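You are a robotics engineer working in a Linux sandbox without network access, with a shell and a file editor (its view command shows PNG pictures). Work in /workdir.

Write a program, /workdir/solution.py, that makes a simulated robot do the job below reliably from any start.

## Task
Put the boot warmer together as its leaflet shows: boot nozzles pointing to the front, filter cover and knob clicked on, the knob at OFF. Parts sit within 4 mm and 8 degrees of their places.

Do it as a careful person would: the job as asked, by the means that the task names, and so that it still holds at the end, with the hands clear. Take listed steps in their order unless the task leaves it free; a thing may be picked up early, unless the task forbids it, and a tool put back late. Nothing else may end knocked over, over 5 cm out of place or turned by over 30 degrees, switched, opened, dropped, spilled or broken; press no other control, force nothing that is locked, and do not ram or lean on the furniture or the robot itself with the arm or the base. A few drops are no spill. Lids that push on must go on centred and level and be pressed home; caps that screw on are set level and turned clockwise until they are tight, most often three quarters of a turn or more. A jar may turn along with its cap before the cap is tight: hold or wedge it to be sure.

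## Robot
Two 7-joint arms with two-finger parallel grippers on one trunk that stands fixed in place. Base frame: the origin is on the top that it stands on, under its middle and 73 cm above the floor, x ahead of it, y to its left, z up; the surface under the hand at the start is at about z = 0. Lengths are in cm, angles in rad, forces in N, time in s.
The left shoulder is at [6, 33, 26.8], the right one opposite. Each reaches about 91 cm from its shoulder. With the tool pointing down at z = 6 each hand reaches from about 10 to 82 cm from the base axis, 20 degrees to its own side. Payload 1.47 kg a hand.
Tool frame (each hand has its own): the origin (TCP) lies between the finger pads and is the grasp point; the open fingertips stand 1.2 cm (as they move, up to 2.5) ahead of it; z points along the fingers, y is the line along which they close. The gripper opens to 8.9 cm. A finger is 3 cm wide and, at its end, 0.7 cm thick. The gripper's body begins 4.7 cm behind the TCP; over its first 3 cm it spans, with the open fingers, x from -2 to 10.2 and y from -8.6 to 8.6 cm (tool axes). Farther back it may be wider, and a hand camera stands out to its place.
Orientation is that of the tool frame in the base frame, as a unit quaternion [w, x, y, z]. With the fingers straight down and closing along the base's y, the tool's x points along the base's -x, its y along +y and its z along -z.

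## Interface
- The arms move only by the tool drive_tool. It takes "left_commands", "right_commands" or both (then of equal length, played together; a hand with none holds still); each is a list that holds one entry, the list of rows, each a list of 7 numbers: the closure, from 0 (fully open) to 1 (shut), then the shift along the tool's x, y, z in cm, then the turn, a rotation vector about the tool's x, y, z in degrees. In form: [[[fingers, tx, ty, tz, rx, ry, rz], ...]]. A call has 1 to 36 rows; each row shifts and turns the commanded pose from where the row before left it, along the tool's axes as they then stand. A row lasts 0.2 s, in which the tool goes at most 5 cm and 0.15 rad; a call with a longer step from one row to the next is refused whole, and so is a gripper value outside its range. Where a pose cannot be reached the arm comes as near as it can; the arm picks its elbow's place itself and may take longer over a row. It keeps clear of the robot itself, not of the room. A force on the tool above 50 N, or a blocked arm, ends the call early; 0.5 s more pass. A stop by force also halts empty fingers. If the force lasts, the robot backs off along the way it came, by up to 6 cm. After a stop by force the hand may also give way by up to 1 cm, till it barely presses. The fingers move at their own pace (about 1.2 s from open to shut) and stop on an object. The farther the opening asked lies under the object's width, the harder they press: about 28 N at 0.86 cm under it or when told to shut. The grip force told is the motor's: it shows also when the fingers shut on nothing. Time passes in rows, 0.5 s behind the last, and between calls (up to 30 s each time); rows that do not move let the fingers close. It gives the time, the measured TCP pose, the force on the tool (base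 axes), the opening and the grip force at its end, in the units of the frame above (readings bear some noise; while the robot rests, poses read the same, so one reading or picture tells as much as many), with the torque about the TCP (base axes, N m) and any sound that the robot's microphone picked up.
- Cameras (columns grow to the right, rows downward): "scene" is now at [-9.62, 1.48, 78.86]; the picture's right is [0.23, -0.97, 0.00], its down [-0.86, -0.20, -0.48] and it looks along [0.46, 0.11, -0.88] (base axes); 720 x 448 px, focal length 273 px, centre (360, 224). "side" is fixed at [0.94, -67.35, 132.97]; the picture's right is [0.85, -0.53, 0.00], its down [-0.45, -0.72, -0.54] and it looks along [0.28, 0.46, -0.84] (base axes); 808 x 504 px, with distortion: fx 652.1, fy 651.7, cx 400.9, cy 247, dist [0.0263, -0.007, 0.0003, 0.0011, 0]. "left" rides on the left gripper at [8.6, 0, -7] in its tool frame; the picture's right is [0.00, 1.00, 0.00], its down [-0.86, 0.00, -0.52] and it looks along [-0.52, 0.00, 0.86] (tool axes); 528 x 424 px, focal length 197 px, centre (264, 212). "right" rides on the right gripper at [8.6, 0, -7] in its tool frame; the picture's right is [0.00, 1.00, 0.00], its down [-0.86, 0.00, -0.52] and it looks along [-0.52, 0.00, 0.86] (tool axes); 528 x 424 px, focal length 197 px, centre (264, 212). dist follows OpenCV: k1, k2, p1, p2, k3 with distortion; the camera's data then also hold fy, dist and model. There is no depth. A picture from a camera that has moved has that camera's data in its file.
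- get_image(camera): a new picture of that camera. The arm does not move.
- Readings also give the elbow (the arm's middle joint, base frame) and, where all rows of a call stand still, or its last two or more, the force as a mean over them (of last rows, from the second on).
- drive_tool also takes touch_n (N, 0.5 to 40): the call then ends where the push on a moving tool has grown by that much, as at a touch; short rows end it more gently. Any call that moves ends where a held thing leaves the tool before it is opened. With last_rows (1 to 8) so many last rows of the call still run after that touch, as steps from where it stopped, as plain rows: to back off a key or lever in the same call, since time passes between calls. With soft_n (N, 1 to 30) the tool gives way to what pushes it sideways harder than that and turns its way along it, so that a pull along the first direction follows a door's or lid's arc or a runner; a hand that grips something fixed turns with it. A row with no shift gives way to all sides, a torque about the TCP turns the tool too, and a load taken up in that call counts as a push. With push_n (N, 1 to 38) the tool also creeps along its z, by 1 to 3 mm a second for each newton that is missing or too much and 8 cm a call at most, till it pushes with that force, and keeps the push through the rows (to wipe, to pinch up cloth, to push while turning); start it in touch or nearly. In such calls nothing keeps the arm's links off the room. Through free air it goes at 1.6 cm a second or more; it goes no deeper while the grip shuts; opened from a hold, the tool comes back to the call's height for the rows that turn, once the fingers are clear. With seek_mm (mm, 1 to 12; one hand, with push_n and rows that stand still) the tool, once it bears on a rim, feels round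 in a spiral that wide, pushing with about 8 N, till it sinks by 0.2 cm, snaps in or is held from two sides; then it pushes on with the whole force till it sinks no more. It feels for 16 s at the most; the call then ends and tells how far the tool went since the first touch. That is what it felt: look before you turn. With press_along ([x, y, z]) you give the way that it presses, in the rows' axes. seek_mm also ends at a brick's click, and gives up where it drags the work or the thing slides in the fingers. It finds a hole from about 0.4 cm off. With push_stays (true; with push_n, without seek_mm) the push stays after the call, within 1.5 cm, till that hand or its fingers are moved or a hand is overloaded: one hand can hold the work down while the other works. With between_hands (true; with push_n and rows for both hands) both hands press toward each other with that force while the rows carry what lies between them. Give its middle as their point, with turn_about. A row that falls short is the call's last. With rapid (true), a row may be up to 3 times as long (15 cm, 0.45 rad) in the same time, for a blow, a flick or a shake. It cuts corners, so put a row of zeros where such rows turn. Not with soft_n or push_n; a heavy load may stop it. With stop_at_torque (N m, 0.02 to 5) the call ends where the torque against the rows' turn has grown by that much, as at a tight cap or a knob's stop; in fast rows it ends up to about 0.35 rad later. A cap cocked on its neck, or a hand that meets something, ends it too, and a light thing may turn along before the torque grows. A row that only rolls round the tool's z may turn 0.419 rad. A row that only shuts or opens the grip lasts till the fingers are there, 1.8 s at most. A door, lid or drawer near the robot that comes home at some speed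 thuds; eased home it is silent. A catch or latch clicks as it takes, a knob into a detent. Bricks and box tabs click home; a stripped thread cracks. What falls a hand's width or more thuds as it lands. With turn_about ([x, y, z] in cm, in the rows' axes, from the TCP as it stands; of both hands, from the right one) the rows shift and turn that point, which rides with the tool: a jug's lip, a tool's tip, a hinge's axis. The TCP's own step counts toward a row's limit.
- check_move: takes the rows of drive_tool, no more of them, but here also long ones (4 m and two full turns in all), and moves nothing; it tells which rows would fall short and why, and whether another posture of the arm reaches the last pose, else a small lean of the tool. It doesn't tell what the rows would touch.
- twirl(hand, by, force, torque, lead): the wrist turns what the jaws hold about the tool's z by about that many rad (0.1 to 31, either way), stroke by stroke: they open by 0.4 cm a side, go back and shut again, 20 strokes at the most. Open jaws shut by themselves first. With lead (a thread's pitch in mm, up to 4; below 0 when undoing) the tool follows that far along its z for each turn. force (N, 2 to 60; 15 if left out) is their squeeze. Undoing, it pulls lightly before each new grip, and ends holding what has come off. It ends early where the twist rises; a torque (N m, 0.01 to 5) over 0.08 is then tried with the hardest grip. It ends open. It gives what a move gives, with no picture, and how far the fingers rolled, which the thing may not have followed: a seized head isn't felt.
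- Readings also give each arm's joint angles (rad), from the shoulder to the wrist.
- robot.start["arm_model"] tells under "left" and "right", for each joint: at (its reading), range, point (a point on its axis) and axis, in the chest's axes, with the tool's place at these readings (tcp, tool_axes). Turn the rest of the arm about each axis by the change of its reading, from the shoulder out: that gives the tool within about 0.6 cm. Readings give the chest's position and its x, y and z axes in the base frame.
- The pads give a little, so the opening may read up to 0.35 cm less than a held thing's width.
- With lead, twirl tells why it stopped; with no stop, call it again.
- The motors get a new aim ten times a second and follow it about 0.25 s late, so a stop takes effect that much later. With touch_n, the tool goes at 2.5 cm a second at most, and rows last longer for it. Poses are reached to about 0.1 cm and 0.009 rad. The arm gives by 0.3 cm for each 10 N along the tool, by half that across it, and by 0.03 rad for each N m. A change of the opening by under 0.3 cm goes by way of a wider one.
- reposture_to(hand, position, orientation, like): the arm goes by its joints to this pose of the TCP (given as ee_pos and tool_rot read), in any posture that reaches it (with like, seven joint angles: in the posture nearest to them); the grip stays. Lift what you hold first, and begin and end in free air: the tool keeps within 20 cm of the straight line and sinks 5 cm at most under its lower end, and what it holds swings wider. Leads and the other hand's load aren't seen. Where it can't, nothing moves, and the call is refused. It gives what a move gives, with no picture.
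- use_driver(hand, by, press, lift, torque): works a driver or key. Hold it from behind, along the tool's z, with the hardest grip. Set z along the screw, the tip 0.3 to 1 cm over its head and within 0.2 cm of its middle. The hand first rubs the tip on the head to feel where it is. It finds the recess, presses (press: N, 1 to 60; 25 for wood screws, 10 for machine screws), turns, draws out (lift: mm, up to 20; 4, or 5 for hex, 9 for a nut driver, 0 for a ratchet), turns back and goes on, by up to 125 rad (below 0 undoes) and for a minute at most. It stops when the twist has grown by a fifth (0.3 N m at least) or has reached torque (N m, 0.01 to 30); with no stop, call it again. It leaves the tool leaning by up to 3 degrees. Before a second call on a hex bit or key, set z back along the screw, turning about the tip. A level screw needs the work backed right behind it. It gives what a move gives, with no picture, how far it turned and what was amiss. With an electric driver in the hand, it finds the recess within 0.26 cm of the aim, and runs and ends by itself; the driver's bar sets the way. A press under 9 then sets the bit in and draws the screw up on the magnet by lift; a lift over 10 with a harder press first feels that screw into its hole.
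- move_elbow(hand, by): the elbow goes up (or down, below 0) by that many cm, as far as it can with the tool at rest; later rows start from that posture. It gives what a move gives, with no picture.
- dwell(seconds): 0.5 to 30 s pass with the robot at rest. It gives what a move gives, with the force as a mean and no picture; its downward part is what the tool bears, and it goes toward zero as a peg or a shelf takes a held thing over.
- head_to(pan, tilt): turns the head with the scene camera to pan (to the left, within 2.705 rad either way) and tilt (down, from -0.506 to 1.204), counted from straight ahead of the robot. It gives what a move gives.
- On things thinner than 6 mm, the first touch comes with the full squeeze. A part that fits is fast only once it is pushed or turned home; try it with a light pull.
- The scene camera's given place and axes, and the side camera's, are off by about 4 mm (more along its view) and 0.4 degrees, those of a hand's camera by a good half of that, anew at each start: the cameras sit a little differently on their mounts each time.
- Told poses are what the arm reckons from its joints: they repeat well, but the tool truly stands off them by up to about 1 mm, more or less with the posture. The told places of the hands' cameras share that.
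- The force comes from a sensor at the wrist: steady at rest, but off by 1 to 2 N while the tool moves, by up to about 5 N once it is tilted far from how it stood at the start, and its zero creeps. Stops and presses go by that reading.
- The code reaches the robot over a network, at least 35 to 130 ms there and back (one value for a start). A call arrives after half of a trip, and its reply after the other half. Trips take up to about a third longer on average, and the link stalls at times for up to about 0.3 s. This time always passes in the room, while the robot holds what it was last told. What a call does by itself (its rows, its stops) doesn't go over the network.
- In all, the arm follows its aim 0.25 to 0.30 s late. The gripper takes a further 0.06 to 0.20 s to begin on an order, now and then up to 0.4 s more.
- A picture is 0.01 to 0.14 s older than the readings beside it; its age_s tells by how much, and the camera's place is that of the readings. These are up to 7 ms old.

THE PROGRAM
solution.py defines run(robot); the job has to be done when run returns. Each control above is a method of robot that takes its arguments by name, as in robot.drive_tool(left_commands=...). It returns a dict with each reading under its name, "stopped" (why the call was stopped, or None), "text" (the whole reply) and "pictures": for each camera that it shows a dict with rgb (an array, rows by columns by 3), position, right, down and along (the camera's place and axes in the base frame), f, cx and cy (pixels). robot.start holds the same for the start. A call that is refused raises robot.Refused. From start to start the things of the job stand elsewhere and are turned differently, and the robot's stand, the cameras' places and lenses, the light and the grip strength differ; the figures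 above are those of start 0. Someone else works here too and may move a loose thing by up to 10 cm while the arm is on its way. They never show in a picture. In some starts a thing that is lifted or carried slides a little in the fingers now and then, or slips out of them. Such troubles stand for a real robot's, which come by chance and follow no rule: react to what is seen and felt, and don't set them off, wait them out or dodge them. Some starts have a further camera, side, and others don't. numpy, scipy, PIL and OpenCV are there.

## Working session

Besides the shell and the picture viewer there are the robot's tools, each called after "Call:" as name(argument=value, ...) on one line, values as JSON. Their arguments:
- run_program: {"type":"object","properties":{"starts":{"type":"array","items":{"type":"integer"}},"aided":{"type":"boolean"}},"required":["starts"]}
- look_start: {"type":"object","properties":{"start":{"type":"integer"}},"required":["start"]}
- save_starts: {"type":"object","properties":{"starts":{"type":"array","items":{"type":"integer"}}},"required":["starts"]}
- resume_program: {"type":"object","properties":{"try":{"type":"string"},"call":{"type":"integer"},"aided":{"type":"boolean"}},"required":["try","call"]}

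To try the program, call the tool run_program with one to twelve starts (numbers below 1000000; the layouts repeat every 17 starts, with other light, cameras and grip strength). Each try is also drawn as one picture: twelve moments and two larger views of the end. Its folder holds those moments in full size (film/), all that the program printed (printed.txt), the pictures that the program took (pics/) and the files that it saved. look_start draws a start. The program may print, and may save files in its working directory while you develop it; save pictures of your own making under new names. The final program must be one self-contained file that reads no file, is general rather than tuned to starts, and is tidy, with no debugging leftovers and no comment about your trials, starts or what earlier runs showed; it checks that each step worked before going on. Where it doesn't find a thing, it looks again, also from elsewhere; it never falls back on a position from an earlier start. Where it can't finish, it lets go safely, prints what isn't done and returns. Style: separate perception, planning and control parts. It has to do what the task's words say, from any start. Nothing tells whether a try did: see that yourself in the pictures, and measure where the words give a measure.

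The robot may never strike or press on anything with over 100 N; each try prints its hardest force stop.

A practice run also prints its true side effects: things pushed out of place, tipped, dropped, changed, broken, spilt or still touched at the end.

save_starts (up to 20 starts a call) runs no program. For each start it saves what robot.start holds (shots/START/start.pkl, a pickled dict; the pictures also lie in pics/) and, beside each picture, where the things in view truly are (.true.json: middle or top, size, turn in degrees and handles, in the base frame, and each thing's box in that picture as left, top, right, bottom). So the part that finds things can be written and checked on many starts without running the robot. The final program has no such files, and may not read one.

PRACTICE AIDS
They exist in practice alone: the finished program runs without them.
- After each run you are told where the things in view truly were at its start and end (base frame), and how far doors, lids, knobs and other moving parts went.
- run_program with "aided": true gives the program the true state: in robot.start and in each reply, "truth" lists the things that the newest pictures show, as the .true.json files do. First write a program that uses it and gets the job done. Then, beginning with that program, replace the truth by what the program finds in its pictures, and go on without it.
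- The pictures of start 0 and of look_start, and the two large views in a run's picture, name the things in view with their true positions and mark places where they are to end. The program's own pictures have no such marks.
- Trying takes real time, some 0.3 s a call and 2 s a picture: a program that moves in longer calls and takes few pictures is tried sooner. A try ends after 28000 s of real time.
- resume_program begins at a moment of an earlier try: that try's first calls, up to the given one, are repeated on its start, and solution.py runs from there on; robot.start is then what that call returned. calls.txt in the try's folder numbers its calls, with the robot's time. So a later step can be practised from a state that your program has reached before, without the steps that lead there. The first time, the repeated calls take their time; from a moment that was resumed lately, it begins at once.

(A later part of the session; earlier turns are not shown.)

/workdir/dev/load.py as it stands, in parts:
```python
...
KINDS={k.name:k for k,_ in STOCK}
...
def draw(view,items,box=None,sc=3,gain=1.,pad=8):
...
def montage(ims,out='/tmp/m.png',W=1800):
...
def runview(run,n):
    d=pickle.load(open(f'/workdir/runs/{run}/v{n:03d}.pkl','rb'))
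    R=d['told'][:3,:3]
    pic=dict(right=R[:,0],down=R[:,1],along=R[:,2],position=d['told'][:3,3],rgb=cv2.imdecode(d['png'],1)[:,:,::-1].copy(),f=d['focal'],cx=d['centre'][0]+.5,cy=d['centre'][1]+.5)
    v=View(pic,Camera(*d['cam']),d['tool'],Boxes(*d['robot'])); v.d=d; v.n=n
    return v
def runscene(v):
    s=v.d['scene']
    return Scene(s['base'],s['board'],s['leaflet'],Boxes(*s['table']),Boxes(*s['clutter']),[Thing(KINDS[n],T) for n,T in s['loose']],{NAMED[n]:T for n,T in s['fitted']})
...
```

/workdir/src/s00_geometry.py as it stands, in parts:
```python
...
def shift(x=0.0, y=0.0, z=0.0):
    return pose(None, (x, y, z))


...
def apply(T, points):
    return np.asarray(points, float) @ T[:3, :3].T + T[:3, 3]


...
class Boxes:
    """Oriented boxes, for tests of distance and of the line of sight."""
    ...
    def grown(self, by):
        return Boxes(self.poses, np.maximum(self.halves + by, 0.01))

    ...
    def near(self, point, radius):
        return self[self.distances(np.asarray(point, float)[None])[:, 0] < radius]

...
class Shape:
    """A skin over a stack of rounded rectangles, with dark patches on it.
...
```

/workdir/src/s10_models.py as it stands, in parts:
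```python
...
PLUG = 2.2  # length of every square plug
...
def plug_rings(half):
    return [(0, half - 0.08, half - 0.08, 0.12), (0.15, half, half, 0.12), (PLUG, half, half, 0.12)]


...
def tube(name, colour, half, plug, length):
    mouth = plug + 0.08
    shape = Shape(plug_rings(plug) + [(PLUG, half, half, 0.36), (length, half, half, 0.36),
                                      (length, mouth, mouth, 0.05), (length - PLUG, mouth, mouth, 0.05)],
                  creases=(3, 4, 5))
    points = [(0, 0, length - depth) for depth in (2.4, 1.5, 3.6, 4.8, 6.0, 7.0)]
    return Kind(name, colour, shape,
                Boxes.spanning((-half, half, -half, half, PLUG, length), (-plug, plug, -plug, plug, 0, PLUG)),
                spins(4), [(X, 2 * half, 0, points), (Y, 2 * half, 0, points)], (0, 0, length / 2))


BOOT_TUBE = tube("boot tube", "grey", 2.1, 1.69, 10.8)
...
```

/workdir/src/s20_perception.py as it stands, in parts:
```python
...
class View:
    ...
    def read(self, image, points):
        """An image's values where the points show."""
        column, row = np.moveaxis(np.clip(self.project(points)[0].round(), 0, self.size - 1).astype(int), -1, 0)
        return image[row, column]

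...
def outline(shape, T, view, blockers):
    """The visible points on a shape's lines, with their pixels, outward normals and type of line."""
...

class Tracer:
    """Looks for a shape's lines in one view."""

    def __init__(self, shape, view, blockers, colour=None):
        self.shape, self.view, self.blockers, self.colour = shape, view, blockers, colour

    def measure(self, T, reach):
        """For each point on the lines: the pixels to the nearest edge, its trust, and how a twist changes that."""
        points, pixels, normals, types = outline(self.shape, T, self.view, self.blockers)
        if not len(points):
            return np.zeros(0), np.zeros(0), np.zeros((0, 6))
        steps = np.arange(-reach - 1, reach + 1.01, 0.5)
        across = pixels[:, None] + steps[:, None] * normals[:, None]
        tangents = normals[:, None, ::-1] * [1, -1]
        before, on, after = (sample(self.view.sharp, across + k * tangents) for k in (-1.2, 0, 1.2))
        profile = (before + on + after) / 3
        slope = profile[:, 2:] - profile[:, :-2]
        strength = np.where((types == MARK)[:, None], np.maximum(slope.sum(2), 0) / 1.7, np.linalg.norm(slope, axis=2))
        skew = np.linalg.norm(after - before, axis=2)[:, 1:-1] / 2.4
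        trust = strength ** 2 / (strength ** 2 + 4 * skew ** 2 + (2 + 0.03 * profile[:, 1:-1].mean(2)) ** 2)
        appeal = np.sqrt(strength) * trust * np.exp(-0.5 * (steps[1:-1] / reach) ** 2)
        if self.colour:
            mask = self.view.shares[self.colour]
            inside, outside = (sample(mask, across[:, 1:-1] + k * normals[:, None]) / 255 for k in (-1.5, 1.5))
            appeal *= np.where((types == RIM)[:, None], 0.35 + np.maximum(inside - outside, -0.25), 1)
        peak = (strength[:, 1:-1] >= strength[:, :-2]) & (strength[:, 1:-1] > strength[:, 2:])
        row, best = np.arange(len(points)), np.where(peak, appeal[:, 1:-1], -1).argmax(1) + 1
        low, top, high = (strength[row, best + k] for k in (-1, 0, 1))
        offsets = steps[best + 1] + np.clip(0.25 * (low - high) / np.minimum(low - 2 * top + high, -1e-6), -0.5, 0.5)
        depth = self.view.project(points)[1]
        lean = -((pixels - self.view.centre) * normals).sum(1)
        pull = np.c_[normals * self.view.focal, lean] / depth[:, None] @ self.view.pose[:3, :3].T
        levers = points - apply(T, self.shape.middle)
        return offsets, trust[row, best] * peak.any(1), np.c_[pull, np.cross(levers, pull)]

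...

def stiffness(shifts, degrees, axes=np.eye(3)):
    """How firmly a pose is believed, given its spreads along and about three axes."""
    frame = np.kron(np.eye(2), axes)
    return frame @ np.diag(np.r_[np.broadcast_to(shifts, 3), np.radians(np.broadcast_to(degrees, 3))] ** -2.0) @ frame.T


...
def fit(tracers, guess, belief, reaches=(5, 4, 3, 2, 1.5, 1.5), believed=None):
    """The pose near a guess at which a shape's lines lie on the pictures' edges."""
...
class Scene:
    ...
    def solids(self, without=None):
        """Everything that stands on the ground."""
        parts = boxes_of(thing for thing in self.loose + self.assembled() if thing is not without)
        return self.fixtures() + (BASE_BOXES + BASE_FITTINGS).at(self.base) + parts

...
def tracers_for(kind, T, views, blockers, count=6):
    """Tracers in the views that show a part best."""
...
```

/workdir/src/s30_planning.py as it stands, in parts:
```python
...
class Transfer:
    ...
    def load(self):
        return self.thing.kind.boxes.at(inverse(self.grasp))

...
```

```bash
cd /workdir; cat > dev/t_confirm.py <<'EOF'
exec(open('/workdir/dev/load.py').read())
import re
rng=np.random.default_rng(0)
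for run in sys.argv[1:]:
    for l in open(f'runs/{run}/log.txt'):
        m=re.match(r'  polish (.*) v(\d+) at \[(.*?)\] q (\S+) n (\d+) moved \[(.*?)\]',l)
        if not m: continue
        v=runview(run,int(m[2])); scene=runscene(v); at=np.array([float(x) for x in m[3].split()])
        c=[t for t in scene.loose if t.kind.name==m[1]]
        if not c: continue
        th=min(c,key=lambda t:np.linalg.norm(t.middle-at))
        if np.linalg.norm(th.middle-at)>5: continue
        tr=[t for t in v.d['truth'] if t['name']==m[1]]
        if not tr: continue
        t=min(tr,key=lambda t:np.linalg.norm(t['centre']-th.middle))
        tracers=tracers_for(th.kind,th.pose,[v],scene.solids(th).grown(-0.1))
        if not tracers: continue
        stay=fit(tracers,th.pose,stiffness(0.03,0.3),(3,2,1.5))
        fake=[]
        for k in range(6):
            a=rng.uniform(0,7); T=shift(*(rng.uniform(1.5,6)*np.array([np.cos(a),np.sin(a)])))@th.pose
            fake.append(fit(tracers,T,stiffness(0.03,0.3),(3,2,1.5)).quality)
        e=lambda p:np.linalg.norm(p-t['centre'])
        print(run[9:],f"{m[1]:13s} v{m[2]:3s} old err {e(th.middle):.2f} stay q {stay.quality:.2f} err {e(apply(stay.pose,th.kind.shape.middle)):.2f} | polish q {m[4]} err {e(at):.2f} | fake {max(fake):.2f}")
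EOF
(OMP_NUM_THREADS=1 python dev/t_confirm.py 012_start{17,18,20,21,23,24} > /tmp/c1.txt &  OMP_NUM_THREADS=1 python dev/t_confirm.py 012_start{25,26,28,29,32} > /tmp/c2.txt; wait); cat /tmp/c1.txt /tmp/c2.txt > /tmp/c.txt; python - <<'EOF'
import re,numpy as np
L=open('/tmp/c.txt').read().strip().split('\n'); R=[]
for l in L:
    r=[float(x) for x in re.findall(r'\d+\.\d+',l)]; R.append(r)
R=np.array(R); print(len(R)); print('pct',np.percentile(R,[5,50,90,99],axis=0).round(2))
for l,r in zip(L,R):
    if r[1]<0.36 or r[2]>0.22 or r[3]-r[1]>0.06 or r[5]>0.3: print(l)
EOF
```

```text
139
pct [[0.03 0.19 0.04 0.33 0.   0.09]
 [0.1  0.57 0.1  0.62 0.14 0.14]
 [0.19 0.74 0.17 0.77 0.73 0.26]
 [0.74 0.81 0.74 0.84 3.41 0.37]]
17 glove paddle  v27  old err 0.10 stay q 0.49 err 0.08 | polish q 0.68 err 0.10 | fake 0.10
17 timer knob    v32  old err 0.09 stay q 0.48 err 0.08 | polish q 0.57 err 0.00 | fake 0.13
17 drip trough   v45  old err 0.11 stay q 0.48 err 0.10 | polish q 0.63 err 0.14 | fake 0.26
17 boot tube     v75  old err 0.06 stay q 0.31 err 0.06 | polish q 0.31 err 0.14 | fake 0.13
17 boot tube     v79  old err 0.04 stay q 0.26 err 0.05 | polish q 0.30 err 0.36 | fake 0.15
17 boot tube     v83  old err 0.03 stay q 0.19 err 0.04 | polish q 0.29 err 0.50 | fake 0.09
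17 boot tube     v87  old err 0.05 stay q 0.24 err 0.05 | polish q 0.33 err 0.28 | fake 0.13
17 boot tube     v91  old err 0.05 stay q 0.20 err 0.04 | polish q 0.29 err 1.14 | fake 0.11
17 boot tube     v95  old err 0.03 stay q 0.29 err 0.04 | polish q 0.32 err 0.14 | fake 0.14
17 boot tube     v99  old err 0.05 stay q 0.28 err 0.05 | polish q 0.32 err 0.14 | fake 0.13
17 boot tube     v103 old err 0.06 stay q 0.30 err 0.07 | polish q 0.31 err 0.14 | fake 0.17
17 boot tube     v107 old err 0.02 stay q 0.31 err 0.04 | polish q 0.38 err 0.14 | fake 0.14
18 air filter    v20  old err 0.13 stay q 0.60 err 0.17 | polish q 0.74 err 0.22 | fake 0.30
18 timer knob    v28  old err 0.18 stay q 0.42 err 0.16 | polish q 0.58 err 0.10 | fake 0.10
18 drip trough   v36  old err 0.16 stay q 0.53 err 0.15 | polish q 0.77 err 0.14 | fake 0.35
18 boot tube     v49  old err 0.10 stay q 0.44 err 0.08 | polish q 0.52 err 0.00 | fake 0.09
18 glove paddle  v83  old err 0.12 stay q 0.50 err 0.12 | polish q 0.58 err 0.14 | fake 0.12
20 air filter    v20  old err 0.05 stay q 0.69 err 0.04 | polish q 0.77 err 0.00 | fake 0.14
20 timer knob    v33  old err 0.13 stay q 0.35 err 0.13 | polish q 0.46 err 0.14 | fake 0.12
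20 drip trough   v45  old err 0.11 stay q 0.61 err 0.13 | polish q 0.76 err 0.14 | fake 0.25
20 glove tube    v89  old err 0.07 stay q 0.54 err 0.10 | polish q 0.61 err 0.20 | fake 0.16
20 glove tube    v94  old err 0.12 stay q 0.46 err 0.10 | polish q 0.61 err 0.22 | fake 0.24
20 glove paddle  v124 old err 0.26 stay q 0.56 err 0.23 | polish q 0.69 err 0.14 | fake 0.23
21 timer knob    v28  old err 0.08 stay q 0.43 err 0.08 | polish q 0.51 err 0.00 | fake 0.12
23 air filter    v20  old err 0.13 stay q 0.58 err 0.09 | polish q 0.74 err 0.00 | fake 0.19
23 filter cover  v24  old err 0.23 stay q 0.74 err 0.15 | polish q 0.82 err 0.10 | fake 0.09
23 drip trough   v35  old err 0.31 stay q 0.40 err 0.32 | polish q 0.40 err 0.36 | fake 0.14
23 boot tube     v58  old err 0.17 stay q 0.32 err 0.16 | polish q 0.40 err 0.85 | fake 0.24
23 boot tube     v62  old err 0.16 stay q 0.27 err 0.15 | polish q 0.43 err 0.63 | fake 0.12
23 boot tube     v67  old err 0.15 stay q 0.22 err 0.13 | polish q 0.47 err 0.73 | fake 0.19
23 boot tube     v72  old err 0.15 stay q 0.34 err 0.12 | polish q 0.47 err 0.54 | fake 0.16
23 boot tube     v77  old err 0.17 stay q 0.26 err 0.15 | polish q 0.49 err 0.73 | fake 0.15
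23 boot tube     v82  old err 0.15 stay q 0.29 err 0.14 | polish q 0.45 err 0.73 | fake 0.13
23 boot tube     v86  old err 0.15 stay q 0.26 err 0.13 | polish q 0.46 err 0.73 | fake 0.08
23 boot tube     v91  old err 0.14 stay q 0.27 err 0.13 | polish q 0.47 err 0.73 | fake 0.11
23 boot tube     v96  old err 0.17 stay q 0.27 err 0.16 | polish q 0.45 err 0.82 | fake 0.32
23 boot tube     v100 old err 0.16 stay q 0.22 err 0.15 | polish q 0.43 err 0.73 | fake 0.21
23 boot tube     v105 old err 0.15 stay q 0.30 err 0.14 | polish q 0.46 err 0.73 | fake 0.16
24 air filter    v30  old err 0.74 stay q 0.14 err 0.73 | polish q 0.44 err 3.41 | fake 0.27
24 air filter    v34  old err 0.74 stay q 0.15 err 0.74 | polish q 0.39 err 3.41 | fake 0.38
24 air filter    v38  old err 0.74 stay q 0.17 err 0.73 | polish q 0.41 err 3.40 | fake 0.25
24 air filter    v42  old err 0.74 stay q 0.15 err 0.73 | polish q 0.43 err 3.40 | fake 0.36
24 air filter    v46  old err 0.74 stay q 0.12 err 0.73 | polish q 0.41 err 3.40 | fake 0.16
24 air filter    v50  old err 0.74 stay q 0.14 err 0.73 | polish q 0.45 err 3.41 | fake 0.14
24 air filter    v54  old err 0.74 stay q 0.17 err 0.74 | polish q 0.80 err 0.30 | fake 0.22
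24 timer knob    v66  old err 0.08 stay q 0.47 err 0.07 | polish q 0.58 err 0.10 | fake 0.12
25 air filter    v20  old err 0.08 stay q 0.66 err 0.08 | polish q 0.73 err 0.10 | fake 0.38
26 air filter    v20  old err 0.17 stay q 0.49 err 0.15 | polish q 0.67 err 0.14 | fake 0.18
26 drip trough   v35  old err 0.15 stay q 0.57 err 0.15 | polish q 0.71 err 0.14 | fake 0.17
26 boot tube     v48  old err 0.33 stay q 0.38 err 0.33 | polish q 0.57 err 0.22 | fake 0.13
28 air filter    v20  old err 0.10 stay q 0.59 err 0.10 | polish q 0.69 err 0.10 | fake 0.34
28 air filter    v23  old err 0.19 stay q 0.50 err 0.14 | polish q 0.74 err 0.10 | fake 0.09
28 filter cover  v28  old err 0.09 stay q 0.76 err 0.05 | polish q 0.81 err 0.00 | fake 0.35
28 boot tube     v50  old err 0.18 stay q 0.47 err 0.16 | polish q 0.62 err 0.10 | fake 0.19
29 boot tube     v44  old err 0.12 stay q 0.55 err 0.12 | polish q 0.63 err 0.41 | fake 0.15
29 boot tube     v48  old err 0.06 stay q 0.49 err 0.05 | polish q 0.55 err 0.00 | fake 0.11
29 glove tube    v78  old err 0.11 stay q 0.57 err 0.11 | polish q 0.68 err 0.58 | fake 0.14
32 drip trough   v33  old err 0.06 stay q 0.64 err 0.06 | polish q 0.64 err 0.00 | fake 0.33
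```

```bash
cd /workdir; cat > /tmp/x.py <<'EOF'
exec(open('/workdir/dev/load.py').read())
ims=[]
for run,n in (('012_start23',67),('012_start17',83),('012_start23',72)):
    v=runview(run,n); scene=runscene(v)
    th=min([t for t in scene.loose if t.kind is BOOT_TUBE],key=lambda t:np.linalg.norm(t.middle-v.tool[:3,3]))
    P,uv,_,_=outline(th.kind.shape,th.pose,v,Boxes()); box=[*(uv.min(0)-10),*(uv.max(0)+10)]
    ims+= [draw(v,[],box,6,2.0),draw(v,[(th.kind.shape,th.pose,Boxes())],box,6,2.0)]
montage(ims)
EOF
python /tmp/x.py
```

```text
(no output)
```

View /tmp/m.png

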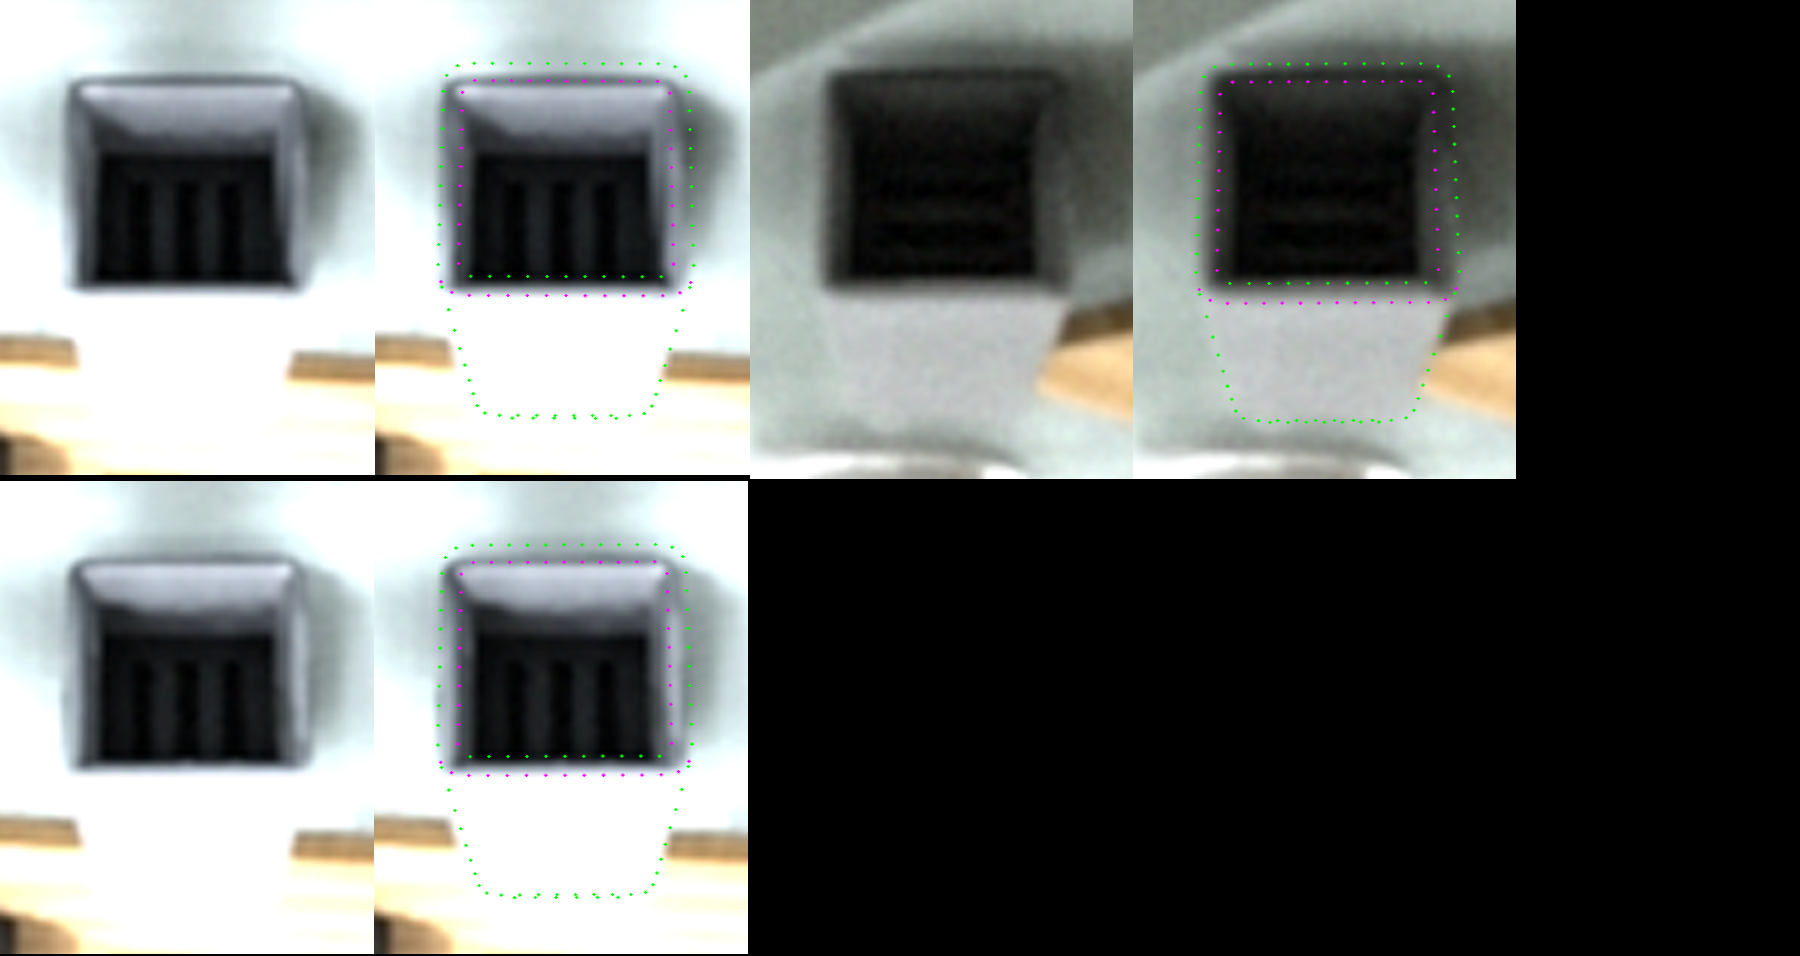

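```bash
cd /workdir; sed -i 's/creases=(3, 4, 5))/creases=(3, 4, 5, 6))/' src/s10_models.py; python /tmp/x.py; cat dev/t_held.py; (OMP_NUM_THREADS=1 python dev/t_confirm.py 012_start17 | grep tube > /tmp/c1.txt &  OMP_NUM_THREADS=1 python dev/t_confirm.py 012_start23 | grep tube > /tmp/c2.txt; wait); cat /tmp/c1.txt /tmp/c2.txt | cut -c1-70
```

```text
exec(open('/workdir/dev/load.py').read())
rng=np.random.default_rng(0)
for run in sys.argv[1:]:
    for f in sorted(glob.glob(f'/workdir/runs/{run}/v*.pkl')):
        v=runview(run,int(f[-7:-4])); tr=v.d['truth']
        t=[t for t in tr if t['name']==KNOB.name]
        if t and t[0]['tilt']<5 and np.linalg.norm(v.eye-t[0]['centre'])<32:
            t=t[0]; T=turn(Z,t['yaw']+90); T[:3,3]=np.array(t['centre'])-[0,0,0.99]
            r=[pointer_of(shift(*d)@T,[v],Boxes()) for d in ((0,0,0),(.15,0,0),(0,.15,0),(-.1,-.1,0))]
            print('  knob',v.n,round(np.linalg.norm(v.eye-t['centre'])),[a and round((a+180)%360-180,1) for a in r])
        if not v.d['held']: continue
        k=KINDS[v.d['held'][0]]; G=v.tool@inverse(v.d['held'][1]); f=fit_held(k,G,v)
        out=[]
        for slip in (shift(z=-.5),shift(z=-1.1),shift(.4,0,-.5)@turn(Y,15),turn(Y,-20)):
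            pads=v.tool@shift(z=1.5); g=fit_held(k,pads@slip@inverse(pads)@f.pose,v); out.append(separation(g.pose,f.pose,k.shape.middle))
        t=min([t for t in tr if t['name']==k.name],key=lambda t:np.linalg.norm(t['centre']-apply(f.pose,k.shape.middle)))
        print(v.n,k.name,round(f.quality,2),'moved',np.round(separation(f.pose,G,k.shape.middle),2),'err',apply(f.pose,k.shape.middle)-t['centre'],round(np.degrees(np.arccos(min(f.pose[2,2],1)))),t['tilt'],'slips',[tuple(np.round(o,1).tolist()) for o in out if o[0]>.15 or o[1]>2.5])
17 boot tube     v49  old err 0.08 stay q 0.45 err 0.08 | polish q 0.5
17 boot tube     v53  old err 0.03 stay q 0.61 err 0.04 | polish q 0.7
17 boot tube     v57  old err 0.05 stay q 0.57 err 0.04 | polish q 0.6
17 boot tube     v67  old err 0.04 stay q 0.35 err 0.04 | polish q 0.3
17 boot tube     v75  old err 0.06 stay q 0.30 err 0.06 | polish q 0.3
17 boot tube     v79  old err 0.04 stay q 0.26 err 0.05 | polish q 0.3
17 boot tube     v83  old err 0.03 stay q 0.20 err 0.04 | polish q 0.2
17 boot tube     v87  old err 0.05 stay q 0.25 err 0.06 | polish q 0.3
17 boot tube     v91  old err 0.05 stay q 0.22 err 0.05 | polish q 0.2
17 boot tube     v95  old err 0.03 stay q 0.30 err 0.04 | polish q 0.3
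17 boot tube     v99  old err 0.05 stay q 0.25 err 0.05 | polish q 0.3
17 boot tube     v103 old err 0.06 stay q 0.30 err 0.07 | polish q 0.3
17 boot tube     v107 old err 0.02 stay q 0.32 err 0.04 | polish q 0.3
23 boot tube     v43  old err 0.08 stay q 0.61 err 0.11 | polish q 0.6
23 boot tube     v47  old err 0.03 stay q 0.56 err 0.05 | polish q 0.6
23 boot tube     v51  old err 0.03 stay q 0.53 err 0.05 | polish q 0.5
23 boot tube     v58  old err 0.17 stay q 0.34 err 0.16 | polish q 0.4
23 boot tube     v62  old err 0.16 stay q 0.27 err 0.15 | polish q 0.4
23 boot tube     v67  old err 0.15 stay q 0.26 err 0.14 | polish q 0.4
23 boot tube     v72  old err 0.15 stay q 0.31 err 0.13 | polish q 0.4
23 boot tube     v77  old err 0.17 stay q 0.28 err 0.16 | polish q 0.4
23 boot tube     v82  old err 0.15 stay q 0.28 err 0.15 | polish q 0.4
23 boot tube     v86  old err 0.15 stay q 0.29 err 0.14 | polish q 0.4
23 boot tube     v91  old err 0.14 stay q 0.27 err 0.14 | polish q 0.4
23 boot tube     v96  old err 0.17 stay q 0.31 err 0.17 | polish q 0.4
23 boot tube     v100 old err 0.16 stay q 0.23 err 0.16 | polish q 0.4
23 boot tube     v105 old err 0.15 stay q 0.31 err 0.14 | polish q 0.4
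```

View /tmp/m.png

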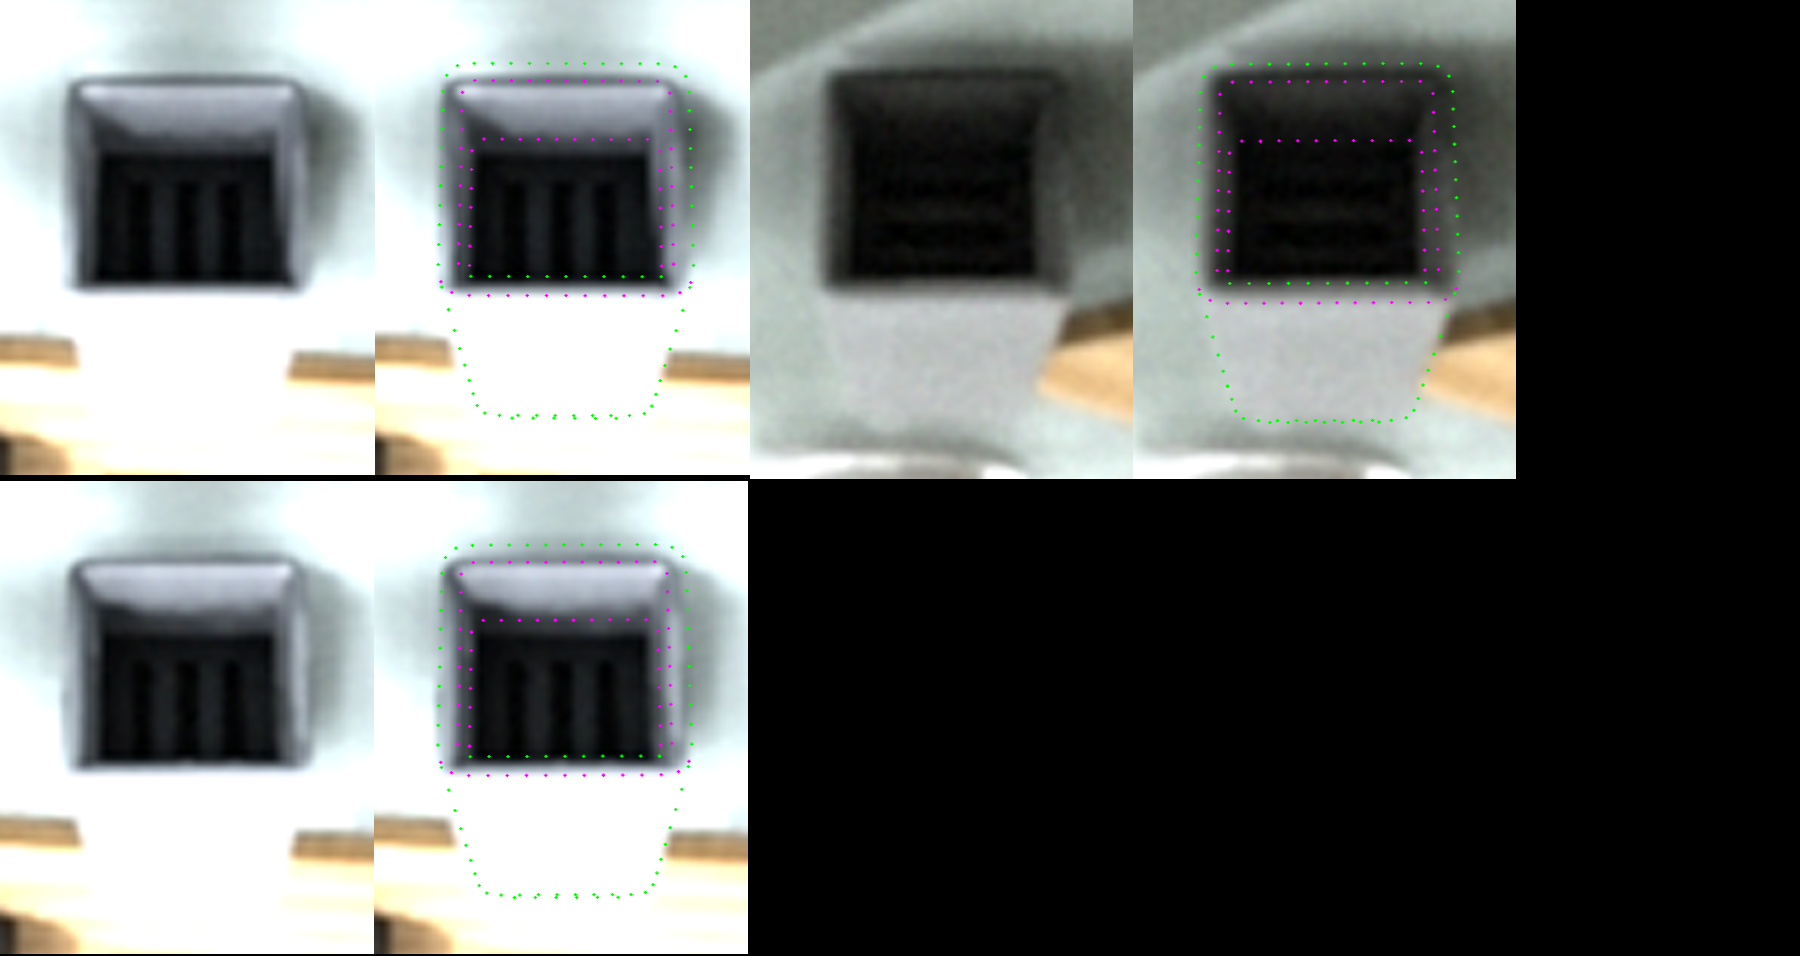

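```bash
cd /workdir; cat > /tmp/x2.py <<'EOF'
exec(open('/workdir/dev/load.py').read())
import re
name=sys.argv[1]; kind=KINDS[name]; half,plug,length=dict(b=(2.1,1.69,10.8),g=(1.5,1.1,9.6))[name[0]]
data=[]
for run in ['012_start%d'%s for s in (17,18,20,23,26,28,29,32)]:
    for l in open(f'runs/{run}/log.txt'):
        m=re.match(r'  polish '+name+r' v(\d+),(\d+) at \[(.*?)\]',l) or re.match(r'  polish '+name+r' v(\d+),(\d+),(\d+) at \[(.*?)\]',l)
        if not m: continue
        g=m.groups(); V=[runview(run,int(n)) for n in g[:-1]]; nxt=runview(run,int(g[-2])+1) if os.path.exists(f'runs/{run}/v{int(g[-2])+1:03d}.pkl') else V[-1]
        scene=runscene(V[-1]); at=np.array([float(x) for x in g[-1].split()])
        c=[t for t in scene.loose if t.kind is kind]
        if not c: continue
        th=min(c,key=lambda t:np.linalg.norm(t.middle-at))
        if np.linalg.norm(th.middle-at)<0.4 and len(data)<60 and (len(V)==2 or len(data)%2): data.append((V,th.pose,scene.solids(th).near(at,30).grown(-0.1)))
print(len(data))
def score(mouth=0.08,floor=2.2,cham=0.0,r=0.36,creases=(3,4,5,6),dh=0):
    m=plug+mouth; h=half+dh
    rings=plug_rings(plug)+[(PLUG,h,h,r)]+([(length-cham,h,h,r),(length,h-cham,h-cham,max(r-cham,0.05))] if cham else [(length,h,h,r)])+[(length,m,m,0.05),(length-floor,m,m,0.05)]
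    if cham: creases=(3,5,6,7)
    S=Shape(rings,creases=creases); out=[]
    for V,T,B in data:
        f=fit([Tracer(S,v,B,kind.colour) for v in V],T,stiffness((1,1,0.02),(0.2,0.2,15)),(3,2,1.5)); out.append((f.hits,f.points,f.quality))
    return np.mean(out,0)
print('nofloor',score(creases=(3,4,5)))
for fl in (2.2,2.4,2.6,2.8): print('floor',fl,score(floor=fl))
for mo in (0.0,0.04,0.12): print('mouth',mo,score(mouth=mo,floor=2.4))
for c in (0.06,0.12): print('cham',c,score(cham=c,floor=2.4))
for r in (0.2,0.5): print('r',r,score(r=r,floor=2.4))
for dh in (-0.04,): print('dh',dh,score(dh=dh,floor=2.4))
EOF
(OMP_NUM_THREADS=1 python /tmp/x2.py "boot tube" > /tmp/c1.txt &  OMP_NUM_THREADS=1 python /tmp/x2.py "glove tube" > /tmp/c2.txt; wait); paste /tmp/c1.txt /tmp/c2.txt
```

```text
49	8
nofloor [182.18 298.14   0.59]	nofloor [131.74 218.88   0.58]
floor 2.2 [193.82 328.1    0.58]	floor 2.2 [134.51 229.62   0.57]
floor 2.4 [197.18 326.92   0.59]	floor 2.4 [135.3  228.88   0.57]
floor 2.6 [194.71 325.82   0.58]	floor 2.6 [134.99 228.     0.57]
floor 2.8 [192.75 324.94   0.58]	floor 2.8 [133.87 226.     0.57]
mouth 0.0 [171.53 321.76   0.53]	mouth 0.0 [126.23 222.     0.55]
mouth 0.04 [183.64 324.27   0.56]	mouth 0.04 [130.59 226.62   0.56]
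mouth 0.12 [204.08 329.43   0.6 ]	mouth 0.12 [140.54 231.38   0.59]
cham 0.06 [227.66 369.96   0.6 ]	cham 0.06 [152.27 256.12   0.58]
cham 0.12 [212.4  369.08   0.57]	cham 0.12 [148.84 253.12   0.57]
r 0.2 [180.09 324.43   0.54]	r 0.2 [123.04 224.     0.53]
r 0.5 [199.55 320.29   0.61]	r 0.5 [136.82 221.12   0.6 ]
dh -0.04 [205.19 324.47   0.62]	dh -0.04 [140.3 227.    0.6]
```

```bash
cd /workdir; cat > /tmp/x3.py <<'EOF'
src=open('/tmp/x2.py').read().split("print('nofloor'")[0]; exec(src)
code=open('/workdir/src/s20_perception.py').read()
a=code.index('class Tracer'); b=code.index('def stiffness'); cls=code[a:b]
for g in (1,1.4,1.8,2.2):
    exec(cls.replace("slope = profile[:, 2:] - profile[:, :-2]",f"m=profile.mean((1,2),keepdims=True)+5; lin=((profile+5)/m)**{g}*m/{g}; slope = lin[:, 2:] - lin[:, :-2]"))
    print(g,score(floor=2.4),score(floor=2.4,dh=-0.04,mouth=0.12),score(floor=2.4,dh=-0.08,mouth=0.16),score(floor=2.4,dh=-0.04,mouth=0.12,r=.5))
EOF
(OMP_NUM_THREADS=1 python /tmp/x3.py "boot tube" > /tmp/c1.txt &  OMP_NUM_THREADS=1 python /tmp/x3.py "glove tube" > /tmp/c2.txt; wait); cat /tmp/c1.txt /tmp/c2.txt
```

```text
49
1 [197.18 326.92   0.59] [211.1  326.92   0.63] [182.21 326.78   0.55] [198.73 320.51   0.6 ]
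1.4 [192.86 326.84   0.58] [211.55 326.92   0.63] [185.87 326.86   0.55] [199.16 320.53   0.6 ]
1.8 [188.63 326.92   0.57] [209.94 326.84   0.63] [187.98 326.88   0.56] [198.11 320.49   0.6 ]
2.2 [184.7  326.9    0.55] [207.29 326.86   0.62] [189.07 326.92   0.56] [195.59 320.39   0.59]
8
1 [135.3  228.88   0.57] [146.28 229.5    0.62] [133.94 229.12   0.56] [139.96 221.5    0.61]
1.4 [135.29 228.88   0.57] [146.9  229.5    0.62] [132.86 229.12   0.56] [137.5 221.5   0.6]
1.8 [134.43 228.75   0.57] [145.29 229.62   0.61] [131.78 229.38   0.55] [135.19 221.62   0.59]
2.2 [133.54 228.88   0.56] [143.03 229.62   0.6 ] [129.25 229.38   0.54] [132.03 221.62   0.57]
```

```bash
cd /workdir; cat > /tmp/x4.py <<'EOF'
src=open('/tmp/x2.py').read().split("def score")[0]; exec(src)
data=data[::2] if len(data)>20 else data
def shape(p):
    h,r,ti,mt,mf,fl,pl=p
    return Shape(plug_rings(plug+pl)+[(PLUG,half+h,half+h,r),(length-0.1,half+h,half+h,r),(length,half+h-ti,half+h-ti,r-ti),(length,plug+mt,plug+mt,0.05),(length-fl,plug+mf,plug+mf,0.05)],creases=(3,5,6,7))
def shape(p):
    h,r,ti,mt,mf,fl,pl=p
    return Shape(plug_rings(plug+pl)+[(PLUG,half+h,half+h,r),(length,half+h-ti,half+h-ti,r),(length,plug+mt,plug+mt,0.05),(length-fl,plug+mf,plug+mf,0.05)],creases=(3,4,5,6))
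def score(p):
    S=shape(p)
    return np.mean([fit([Tracer(S,v,B,kind.colour) for v in V],T,stiffness((1,1,0.02),(0.2,0.2,15)),(3,2,1.5)).quality for V,T,B in data])
p=np.array([-0.04,0.36,0,0.12,0.12,2.4,0]); st=np.array([.02,.07,.02,.02,.04,.1,.03]); best=score(p)
for it in range(3):
    for k in range(7):
        for s in (1,-1):
            q=p.copy(); q[k]+=s*st[k]; c=score(q)
            if c>best: p,best=q,c; break
    print(p,best,flush=True)
EOF
(OMP_NUM_THREADS=1 python /tmp/x4.py "boot tube" > /tmp/c1.txt &  OMP_NUM_THREADS=1 python /tmp/x4.py "glove tube" > /tmp/c2.txt; wait); cat /tmp/c1.txt /tmp/c2.txt
```

```text
49
[-0.04  0.36  0.    0.12  0.08  2.4   0.  ] 0.6464596221569576
[-0.02  0.43  0.    0.14  0.04  2.4   0.  ] 0.655195471285021
[-0.02  0.43  0.    0.14  0.04  2.4   0.  ] 0.655195471285021
8
[-0.04  0.36  0.    0.14  0.08  2.4  -0.03] 0.6251431507156571
[-0.04  0.36  0.    0.14  0.04  2.4  -0.03] 0.6293104048773142
[-0.04  0.36  0.    0.14  0.04  2.4  -0.03] 0.6293104048773142
```

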